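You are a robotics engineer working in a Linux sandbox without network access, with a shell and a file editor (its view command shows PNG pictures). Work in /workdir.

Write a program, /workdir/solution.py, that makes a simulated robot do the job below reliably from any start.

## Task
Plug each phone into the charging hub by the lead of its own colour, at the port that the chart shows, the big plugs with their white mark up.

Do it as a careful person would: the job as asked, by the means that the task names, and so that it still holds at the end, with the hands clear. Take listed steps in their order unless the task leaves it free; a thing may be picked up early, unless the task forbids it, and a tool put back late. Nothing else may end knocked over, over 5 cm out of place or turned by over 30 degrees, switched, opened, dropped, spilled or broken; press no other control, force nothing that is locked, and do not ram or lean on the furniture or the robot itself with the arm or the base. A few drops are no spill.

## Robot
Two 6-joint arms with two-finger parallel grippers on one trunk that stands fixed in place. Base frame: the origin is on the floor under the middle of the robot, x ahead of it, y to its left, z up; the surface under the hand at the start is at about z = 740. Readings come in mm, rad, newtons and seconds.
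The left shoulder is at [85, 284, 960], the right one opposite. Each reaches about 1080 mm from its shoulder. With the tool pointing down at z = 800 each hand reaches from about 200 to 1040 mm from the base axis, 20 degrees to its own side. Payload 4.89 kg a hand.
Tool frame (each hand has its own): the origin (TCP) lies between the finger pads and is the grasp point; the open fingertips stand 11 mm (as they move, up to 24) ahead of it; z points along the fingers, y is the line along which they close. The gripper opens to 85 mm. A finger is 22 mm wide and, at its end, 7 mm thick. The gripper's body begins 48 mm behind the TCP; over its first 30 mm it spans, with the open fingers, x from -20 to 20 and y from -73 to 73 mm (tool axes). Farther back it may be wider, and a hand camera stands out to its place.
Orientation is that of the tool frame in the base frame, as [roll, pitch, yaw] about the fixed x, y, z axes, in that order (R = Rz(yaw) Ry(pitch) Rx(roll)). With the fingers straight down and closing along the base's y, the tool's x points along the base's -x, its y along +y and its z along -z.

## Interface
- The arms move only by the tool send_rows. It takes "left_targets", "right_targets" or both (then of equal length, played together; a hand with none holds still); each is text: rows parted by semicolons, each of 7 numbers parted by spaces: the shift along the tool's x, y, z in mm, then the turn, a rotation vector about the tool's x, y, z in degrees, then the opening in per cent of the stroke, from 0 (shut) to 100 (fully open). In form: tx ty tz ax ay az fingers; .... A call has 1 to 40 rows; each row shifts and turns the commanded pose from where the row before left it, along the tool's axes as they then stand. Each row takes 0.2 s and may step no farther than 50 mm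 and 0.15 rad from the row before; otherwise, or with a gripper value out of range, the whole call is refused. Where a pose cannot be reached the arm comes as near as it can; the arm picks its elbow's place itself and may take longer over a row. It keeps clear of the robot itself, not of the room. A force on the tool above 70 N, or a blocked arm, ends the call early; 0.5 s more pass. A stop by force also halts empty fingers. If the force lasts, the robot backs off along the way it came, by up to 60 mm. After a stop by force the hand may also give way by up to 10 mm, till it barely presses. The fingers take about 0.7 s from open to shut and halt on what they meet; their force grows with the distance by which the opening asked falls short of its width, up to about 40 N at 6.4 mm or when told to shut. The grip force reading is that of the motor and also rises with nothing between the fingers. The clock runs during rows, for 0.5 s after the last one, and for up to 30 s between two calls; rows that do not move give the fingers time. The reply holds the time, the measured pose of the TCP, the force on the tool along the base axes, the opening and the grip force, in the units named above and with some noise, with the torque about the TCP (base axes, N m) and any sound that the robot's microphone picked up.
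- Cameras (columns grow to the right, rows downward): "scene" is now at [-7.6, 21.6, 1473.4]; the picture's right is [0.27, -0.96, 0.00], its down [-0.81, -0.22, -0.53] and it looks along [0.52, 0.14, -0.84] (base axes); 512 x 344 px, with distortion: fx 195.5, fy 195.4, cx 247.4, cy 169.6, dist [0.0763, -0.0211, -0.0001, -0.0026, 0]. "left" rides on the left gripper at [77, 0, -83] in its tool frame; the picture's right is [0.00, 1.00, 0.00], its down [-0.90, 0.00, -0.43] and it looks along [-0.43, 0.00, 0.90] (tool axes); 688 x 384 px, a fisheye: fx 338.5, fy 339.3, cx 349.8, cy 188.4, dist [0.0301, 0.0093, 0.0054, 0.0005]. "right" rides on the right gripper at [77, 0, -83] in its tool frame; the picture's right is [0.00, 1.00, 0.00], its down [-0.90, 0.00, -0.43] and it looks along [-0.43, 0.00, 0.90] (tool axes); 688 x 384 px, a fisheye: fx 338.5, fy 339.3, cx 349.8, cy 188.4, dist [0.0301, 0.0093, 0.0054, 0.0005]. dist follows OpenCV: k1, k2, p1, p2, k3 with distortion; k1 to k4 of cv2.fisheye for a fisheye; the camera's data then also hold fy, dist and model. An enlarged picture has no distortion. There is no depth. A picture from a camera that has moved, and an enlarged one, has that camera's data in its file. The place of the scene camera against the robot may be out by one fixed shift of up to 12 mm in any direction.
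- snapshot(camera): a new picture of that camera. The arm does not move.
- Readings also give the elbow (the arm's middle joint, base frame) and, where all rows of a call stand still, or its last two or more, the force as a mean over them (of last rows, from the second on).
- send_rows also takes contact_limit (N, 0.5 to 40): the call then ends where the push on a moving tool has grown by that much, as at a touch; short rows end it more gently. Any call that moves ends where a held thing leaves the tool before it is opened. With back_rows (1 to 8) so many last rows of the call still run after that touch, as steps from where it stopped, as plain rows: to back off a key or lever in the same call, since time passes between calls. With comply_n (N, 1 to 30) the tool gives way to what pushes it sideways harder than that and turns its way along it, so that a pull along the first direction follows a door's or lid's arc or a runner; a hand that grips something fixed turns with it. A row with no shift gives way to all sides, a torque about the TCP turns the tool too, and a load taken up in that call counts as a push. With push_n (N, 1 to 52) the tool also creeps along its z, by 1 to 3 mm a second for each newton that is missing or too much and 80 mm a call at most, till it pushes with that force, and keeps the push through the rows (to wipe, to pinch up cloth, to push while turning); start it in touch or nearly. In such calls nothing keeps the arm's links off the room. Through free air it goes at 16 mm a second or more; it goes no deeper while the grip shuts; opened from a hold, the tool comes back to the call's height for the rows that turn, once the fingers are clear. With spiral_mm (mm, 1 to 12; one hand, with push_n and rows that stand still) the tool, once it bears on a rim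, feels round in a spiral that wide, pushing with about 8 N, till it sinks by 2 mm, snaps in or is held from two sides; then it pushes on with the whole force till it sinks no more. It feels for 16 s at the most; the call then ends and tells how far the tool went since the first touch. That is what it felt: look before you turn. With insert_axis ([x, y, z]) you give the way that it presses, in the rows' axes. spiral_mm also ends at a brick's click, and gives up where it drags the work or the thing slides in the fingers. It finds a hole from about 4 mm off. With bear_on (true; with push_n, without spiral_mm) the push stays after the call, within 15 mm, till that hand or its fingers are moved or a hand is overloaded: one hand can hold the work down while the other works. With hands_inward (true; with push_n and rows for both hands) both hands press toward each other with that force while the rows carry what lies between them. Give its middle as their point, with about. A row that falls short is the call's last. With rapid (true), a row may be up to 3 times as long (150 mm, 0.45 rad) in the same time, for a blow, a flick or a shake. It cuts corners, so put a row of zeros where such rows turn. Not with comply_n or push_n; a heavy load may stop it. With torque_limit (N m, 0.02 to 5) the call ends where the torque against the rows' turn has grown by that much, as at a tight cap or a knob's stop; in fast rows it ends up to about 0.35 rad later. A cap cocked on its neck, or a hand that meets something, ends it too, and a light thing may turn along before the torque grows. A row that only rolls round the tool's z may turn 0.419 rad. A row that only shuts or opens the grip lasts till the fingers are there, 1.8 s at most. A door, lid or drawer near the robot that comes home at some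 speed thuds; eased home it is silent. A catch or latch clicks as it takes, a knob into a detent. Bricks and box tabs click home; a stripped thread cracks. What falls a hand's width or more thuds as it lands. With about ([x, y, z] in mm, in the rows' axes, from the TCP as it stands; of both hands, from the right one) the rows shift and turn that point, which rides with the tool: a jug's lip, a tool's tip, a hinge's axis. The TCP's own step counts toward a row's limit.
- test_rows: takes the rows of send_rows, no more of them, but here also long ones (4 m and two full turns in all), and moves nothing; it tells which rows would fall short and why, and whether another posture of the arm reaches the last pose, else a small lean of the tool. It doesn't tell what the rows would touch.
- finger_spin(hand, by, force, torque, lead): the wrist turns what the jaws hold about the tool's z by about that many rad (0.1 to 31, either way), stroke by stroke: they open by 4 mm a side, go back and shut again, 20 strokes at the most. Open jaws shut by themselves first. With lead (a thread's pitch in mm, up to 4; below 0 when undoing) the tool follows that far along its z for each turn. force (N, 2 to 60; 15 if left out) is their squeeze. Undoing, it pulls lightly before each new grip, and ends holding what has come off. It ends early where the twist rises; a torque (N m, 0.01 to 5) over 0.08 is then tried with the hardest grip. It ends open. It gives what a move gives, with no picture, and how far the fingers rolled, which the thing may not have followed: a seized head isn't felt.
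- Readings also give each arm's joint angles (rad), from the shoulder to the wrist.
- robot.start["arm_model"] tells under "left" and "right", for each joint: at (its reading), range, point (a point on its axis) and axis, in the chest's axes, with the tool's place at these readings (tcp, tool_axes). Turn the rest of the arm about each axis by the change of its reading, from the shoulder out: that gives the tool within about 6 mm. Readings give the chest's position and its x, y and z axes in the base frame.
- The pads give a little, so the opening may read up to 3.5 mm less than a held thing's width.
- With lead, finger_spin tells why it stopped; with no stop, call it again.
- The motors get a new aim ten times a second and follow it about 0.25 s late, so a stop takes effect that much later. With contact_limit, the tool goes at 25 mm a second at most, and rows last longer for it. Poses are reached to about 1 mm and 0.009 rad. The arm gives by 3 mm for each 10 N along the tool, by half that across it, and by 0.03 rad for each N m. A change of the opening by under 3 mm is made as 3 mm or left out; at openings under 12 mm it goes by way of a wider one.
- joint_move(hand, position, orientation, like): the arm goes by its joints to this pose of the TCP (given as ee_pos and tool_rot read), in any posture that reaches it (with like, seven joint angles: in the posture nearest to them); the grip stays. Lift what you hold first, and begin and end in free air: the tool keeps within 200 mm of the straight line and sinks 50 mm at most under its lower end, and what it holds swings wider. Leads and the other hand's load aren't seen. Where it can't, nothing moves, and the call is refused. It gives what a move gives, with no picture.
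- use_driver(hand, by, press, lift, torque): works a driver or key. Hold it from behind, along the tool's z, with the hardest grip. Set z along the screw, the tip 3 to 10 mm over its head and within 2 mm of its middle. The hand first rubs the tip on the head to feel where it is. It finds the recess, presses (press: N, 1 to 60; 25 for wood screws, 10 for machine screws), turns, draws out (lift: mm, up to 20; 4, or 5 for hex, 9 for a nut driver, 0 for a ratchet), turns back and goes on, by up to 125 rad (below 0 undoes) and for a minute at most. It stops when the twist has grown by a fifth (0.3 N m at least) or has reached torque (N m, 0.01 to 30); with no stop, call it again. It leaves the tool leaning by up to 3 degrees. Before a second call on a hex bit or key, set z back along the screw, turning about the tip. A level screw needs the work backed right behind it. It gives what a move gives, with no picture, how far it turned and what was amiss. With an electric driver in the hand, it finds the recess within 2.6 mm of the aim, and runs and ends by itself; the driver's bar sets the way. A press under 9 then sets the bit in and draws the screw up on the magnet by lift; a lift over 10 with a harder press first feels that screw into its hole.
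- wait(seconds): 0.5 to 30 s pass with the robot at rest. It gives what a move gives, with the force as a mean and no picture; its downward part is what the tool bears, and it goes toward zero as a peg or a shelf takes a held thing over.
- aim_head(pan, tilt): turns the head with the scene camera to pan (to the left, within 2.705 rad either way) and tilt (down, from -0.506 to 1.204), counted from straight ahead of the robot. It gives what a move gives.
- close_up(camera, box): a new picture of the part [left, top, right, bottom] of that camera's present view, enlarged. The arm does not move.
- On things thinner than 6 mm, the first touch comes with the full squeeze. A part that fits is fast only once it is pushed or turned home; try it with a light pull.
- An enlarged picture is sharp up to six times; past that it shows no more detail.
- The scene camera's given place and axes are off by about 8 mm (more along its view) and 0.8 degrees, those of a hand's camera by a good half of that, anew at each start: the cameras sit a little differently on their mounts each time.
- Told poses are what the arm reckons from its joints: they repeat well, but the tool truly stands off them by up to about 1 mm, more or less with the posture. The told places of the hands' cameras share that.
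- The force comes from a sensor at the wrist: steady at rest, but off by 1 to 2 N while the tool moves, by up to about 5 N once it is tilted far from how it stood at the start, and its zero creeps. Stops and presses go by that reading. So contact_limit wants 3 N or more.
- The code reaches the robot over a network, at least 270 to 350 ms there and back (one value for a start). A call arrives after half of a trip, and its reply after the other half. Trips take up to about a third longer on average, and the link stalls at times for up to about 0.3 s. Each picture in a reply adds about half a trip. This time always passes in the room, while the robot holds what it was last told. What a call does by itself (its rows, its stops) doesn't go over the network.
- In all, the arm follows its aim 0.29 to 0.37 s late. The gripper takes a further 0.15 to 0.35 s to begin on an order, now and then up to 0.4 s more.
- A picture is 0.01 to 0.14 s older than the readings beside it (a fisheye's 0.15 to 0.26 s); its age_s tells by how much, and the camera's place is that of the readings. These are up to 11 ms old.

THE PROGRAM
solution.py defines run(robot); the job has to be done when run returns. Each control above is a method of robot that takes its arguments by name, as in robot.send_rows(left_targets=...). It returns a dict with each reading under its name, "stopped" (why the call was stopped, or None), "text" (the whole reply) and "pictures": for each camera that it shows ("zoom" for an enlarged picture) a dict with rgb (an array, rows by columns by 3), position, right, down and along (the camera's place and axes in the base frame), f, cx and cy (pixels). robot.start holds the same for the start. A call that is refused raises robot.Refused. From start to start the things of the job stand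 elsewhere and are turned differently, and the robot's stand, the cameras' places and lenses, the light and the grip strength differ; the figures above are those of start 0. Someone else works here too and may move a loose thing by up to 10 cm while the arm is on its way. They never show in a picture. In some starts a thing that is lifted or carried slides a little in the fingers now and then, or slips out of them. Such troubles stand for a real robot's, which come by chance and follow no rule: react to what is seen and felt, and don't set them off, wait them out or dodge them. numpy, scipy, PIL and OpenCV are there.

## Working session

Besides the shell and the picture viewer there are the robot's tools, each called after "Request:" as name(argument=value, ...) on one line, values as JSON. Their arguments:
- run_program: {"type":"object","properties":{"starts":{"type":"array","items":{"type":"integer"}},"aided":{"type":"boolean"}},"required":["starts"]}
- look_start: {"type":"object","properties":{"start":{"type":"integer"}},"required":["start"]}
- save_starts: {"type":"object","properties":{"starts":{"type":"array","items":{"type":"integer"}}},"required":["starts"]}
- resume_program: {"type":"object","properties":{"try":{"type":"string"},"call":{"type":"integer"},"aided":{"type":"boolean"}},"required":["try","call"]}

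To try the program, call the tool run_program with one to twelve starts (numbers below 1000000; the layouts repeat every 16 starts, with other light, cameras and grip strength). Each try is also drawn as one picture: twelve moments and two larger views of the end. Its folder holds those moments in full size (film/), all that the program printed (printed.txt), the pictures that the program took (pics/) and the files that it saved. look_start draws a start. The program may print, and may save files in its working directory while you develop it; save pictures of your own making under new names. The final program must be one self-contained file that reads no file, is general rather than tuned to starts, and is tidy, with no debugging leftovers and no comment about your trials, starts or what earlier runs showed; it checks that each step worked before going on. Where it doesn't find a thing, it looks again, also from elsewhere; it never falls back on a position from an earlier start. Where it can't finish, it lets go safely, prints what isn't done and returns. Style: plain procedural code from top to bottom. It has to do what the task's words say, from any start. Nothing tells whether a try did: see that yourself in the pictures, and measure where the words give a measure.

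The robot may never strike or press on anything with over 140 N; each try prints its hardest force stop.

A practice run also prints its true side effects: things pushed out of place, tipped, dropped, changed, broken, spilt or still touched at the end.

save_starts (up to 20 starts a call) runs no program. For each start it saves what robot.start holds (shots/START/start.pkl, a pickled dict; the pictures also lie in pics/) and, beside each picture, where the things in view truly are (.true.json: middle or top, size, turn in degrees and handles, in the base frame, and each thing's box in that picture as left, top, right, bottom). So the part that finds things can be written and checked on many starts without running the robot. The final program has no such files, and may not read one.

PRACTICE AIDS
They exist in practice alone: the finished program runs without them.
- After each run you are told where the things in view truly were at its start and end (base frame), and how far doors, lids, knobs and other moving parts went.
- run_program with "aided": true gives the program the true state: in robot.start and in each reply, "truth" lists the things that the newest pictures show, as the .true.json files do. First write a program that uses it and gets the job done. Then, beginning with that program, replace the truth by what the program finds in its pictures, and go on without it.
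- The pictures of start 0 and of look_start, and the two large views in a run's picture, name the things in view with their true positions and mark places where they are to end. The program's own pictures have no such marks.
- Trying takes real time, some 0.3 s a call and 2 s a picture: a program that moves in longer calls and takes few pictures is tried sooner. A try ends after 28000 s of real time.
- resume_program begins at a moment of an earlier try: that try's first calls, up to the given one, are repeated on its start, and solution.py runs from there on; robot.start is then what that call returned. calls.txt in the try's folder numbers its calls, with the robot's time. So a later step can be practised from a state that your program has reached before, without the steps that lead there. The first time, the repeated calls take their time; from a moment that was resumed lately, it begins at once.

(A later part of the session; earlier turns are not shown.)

View /workdir/v/a.png

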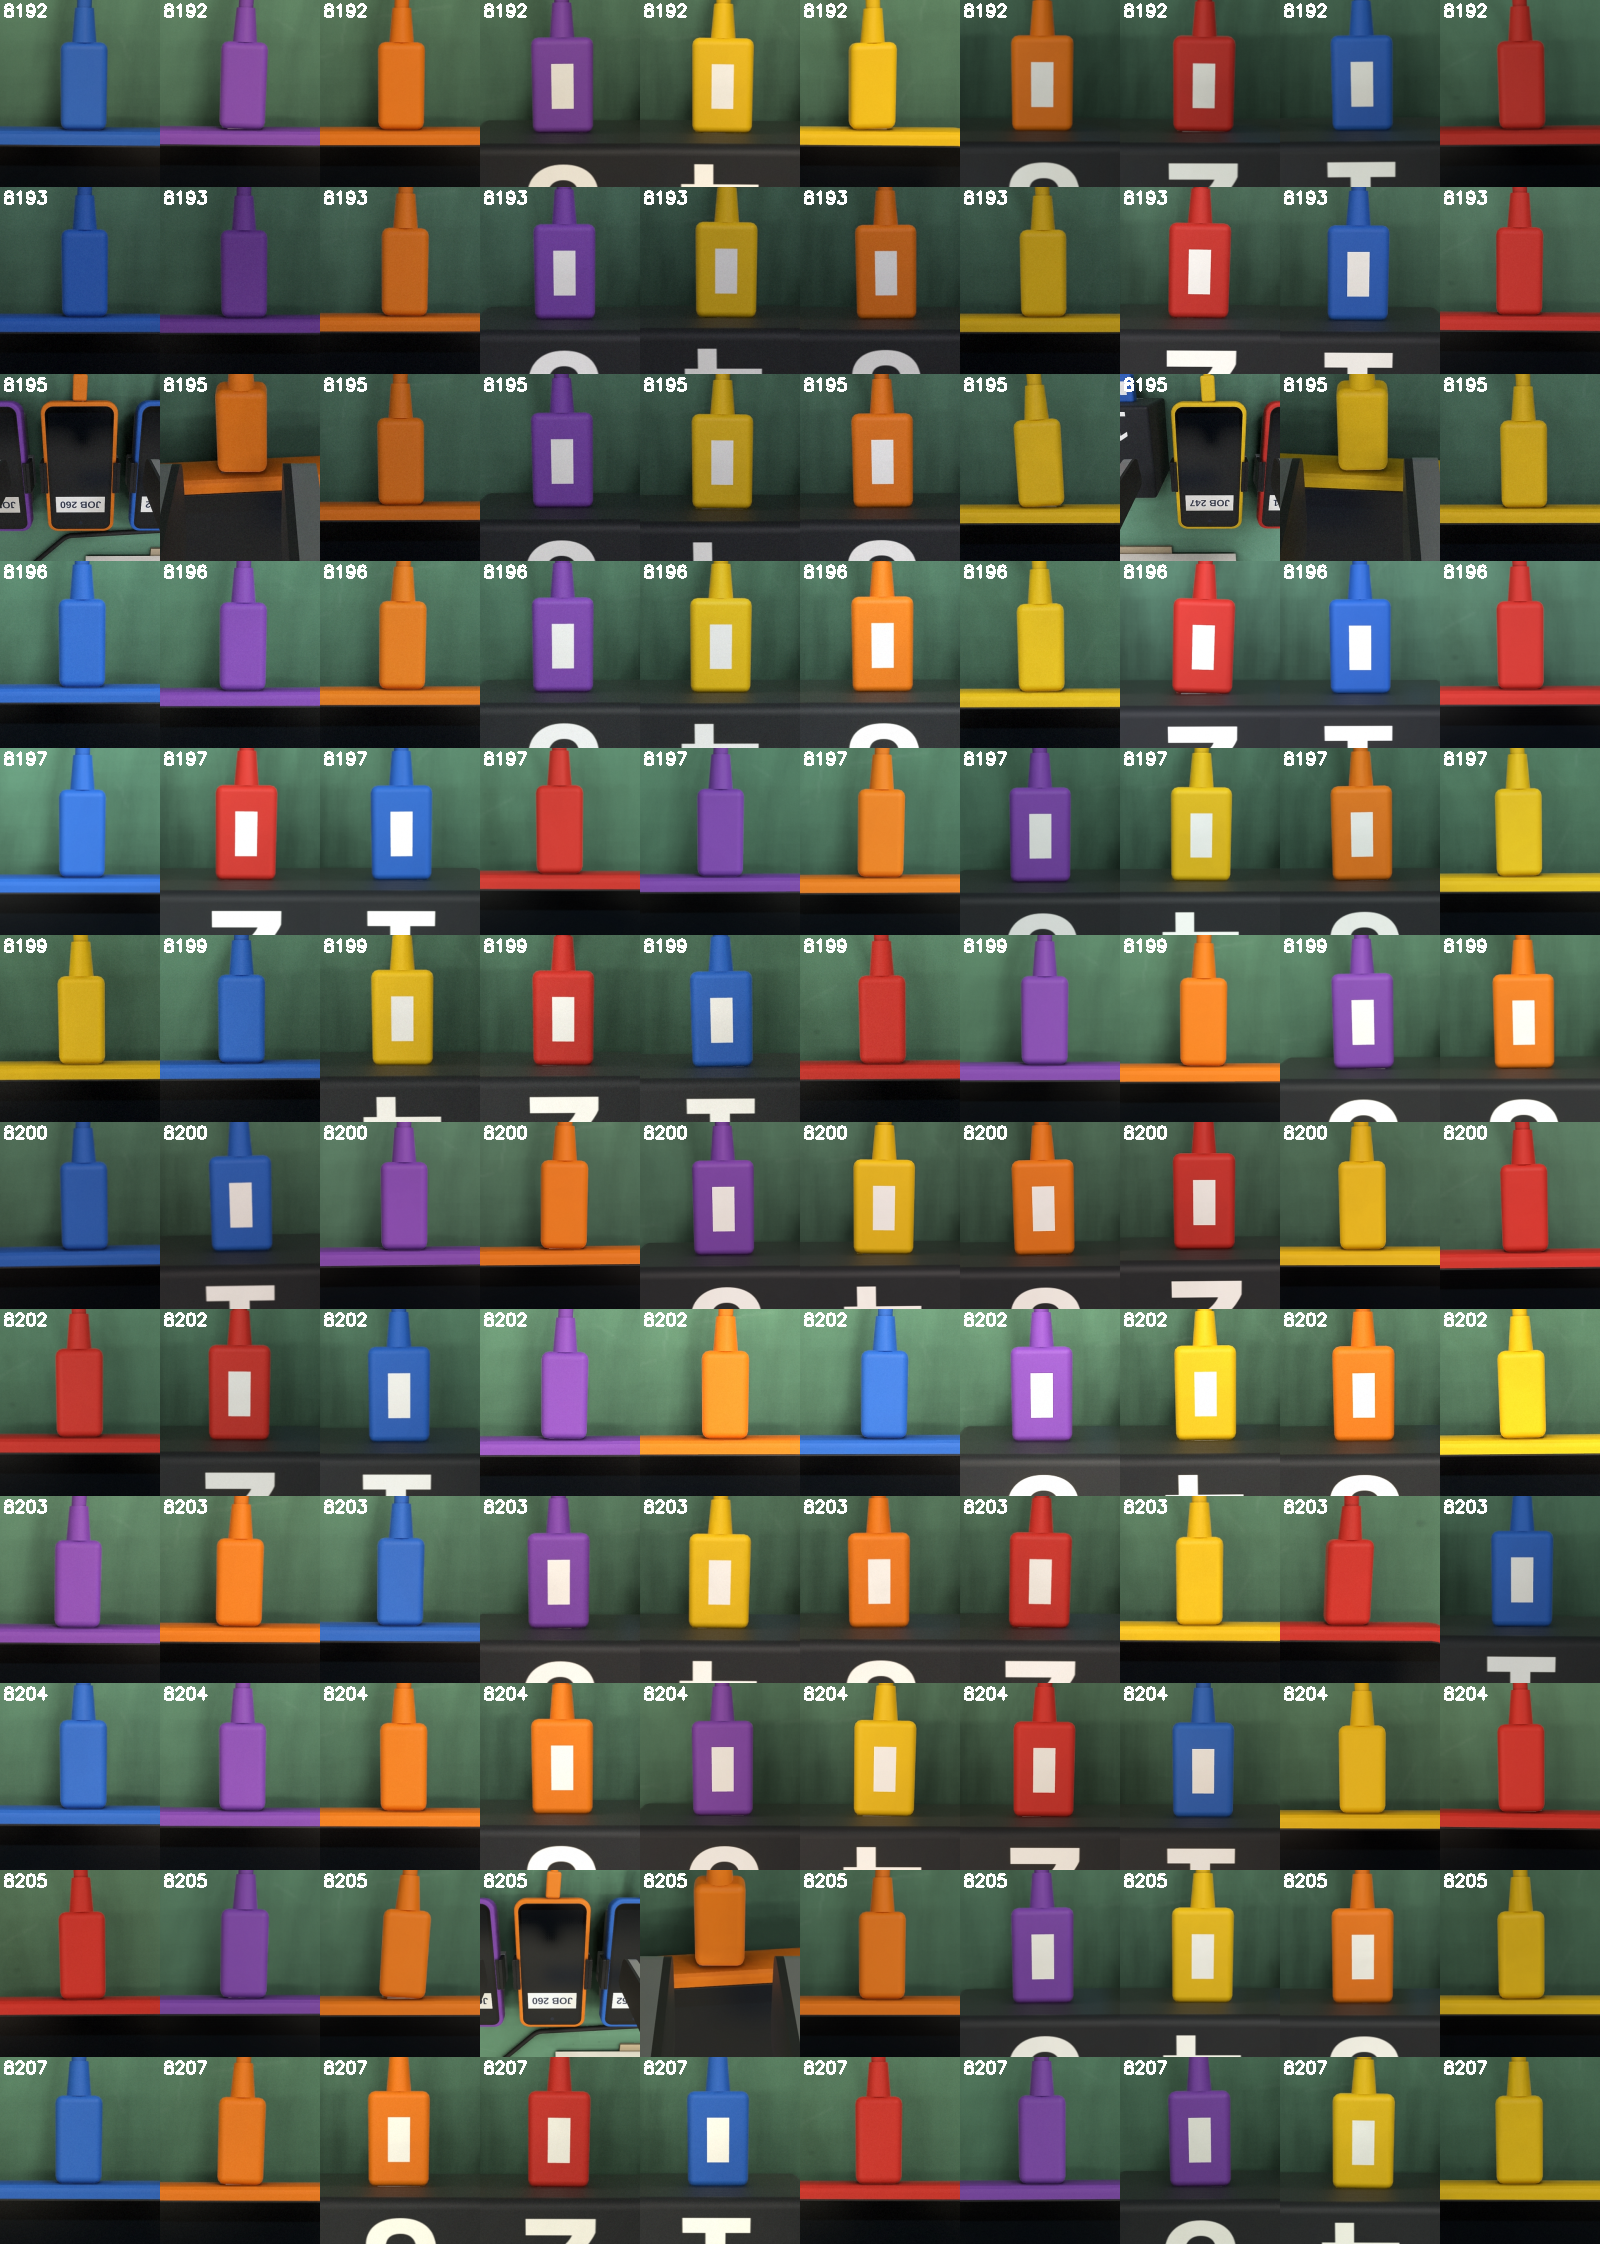

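View /workdir/runs/052_start8207/film.png

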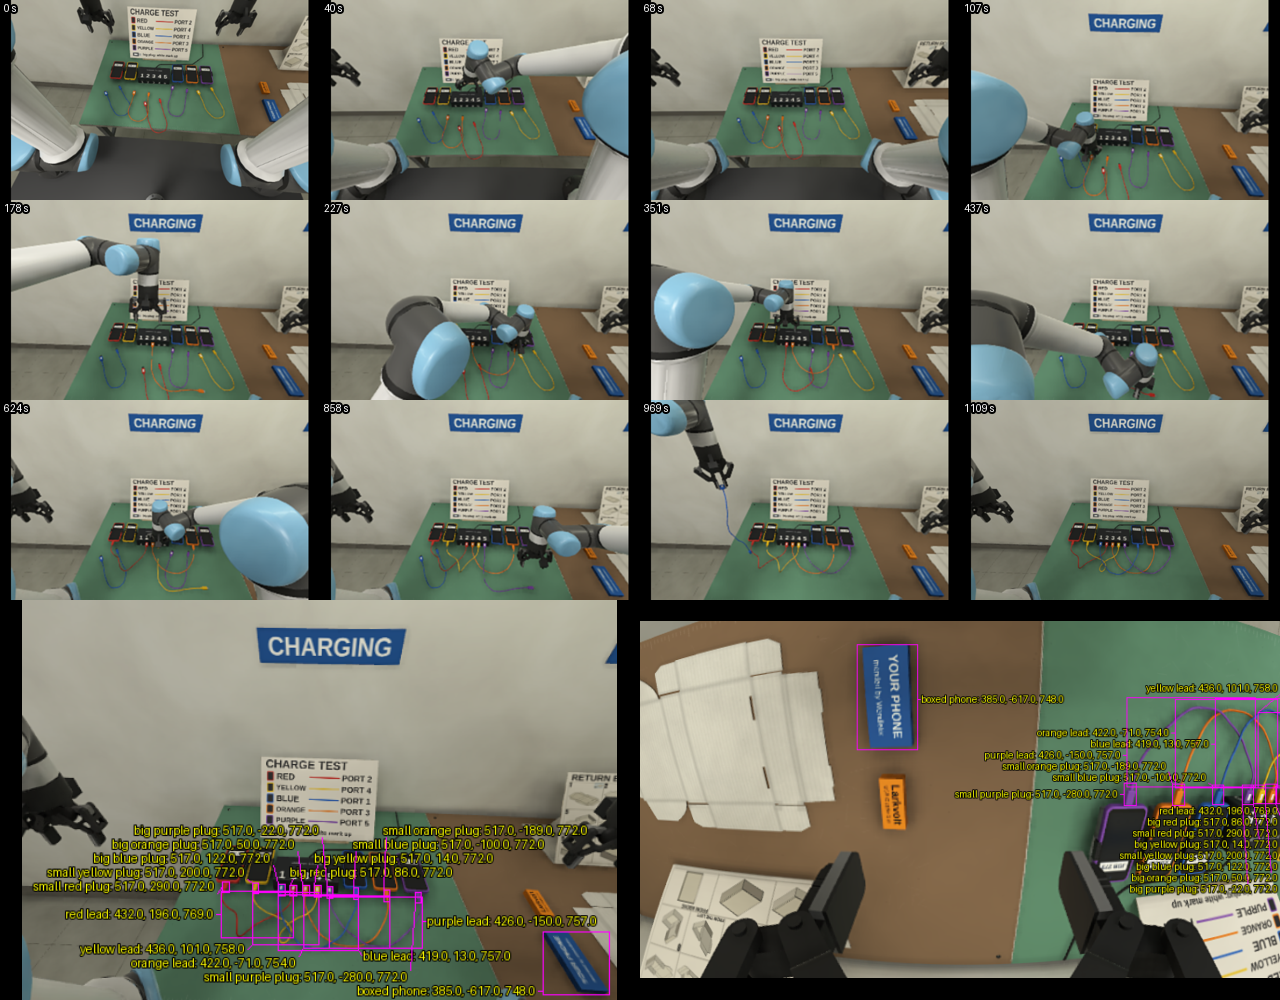

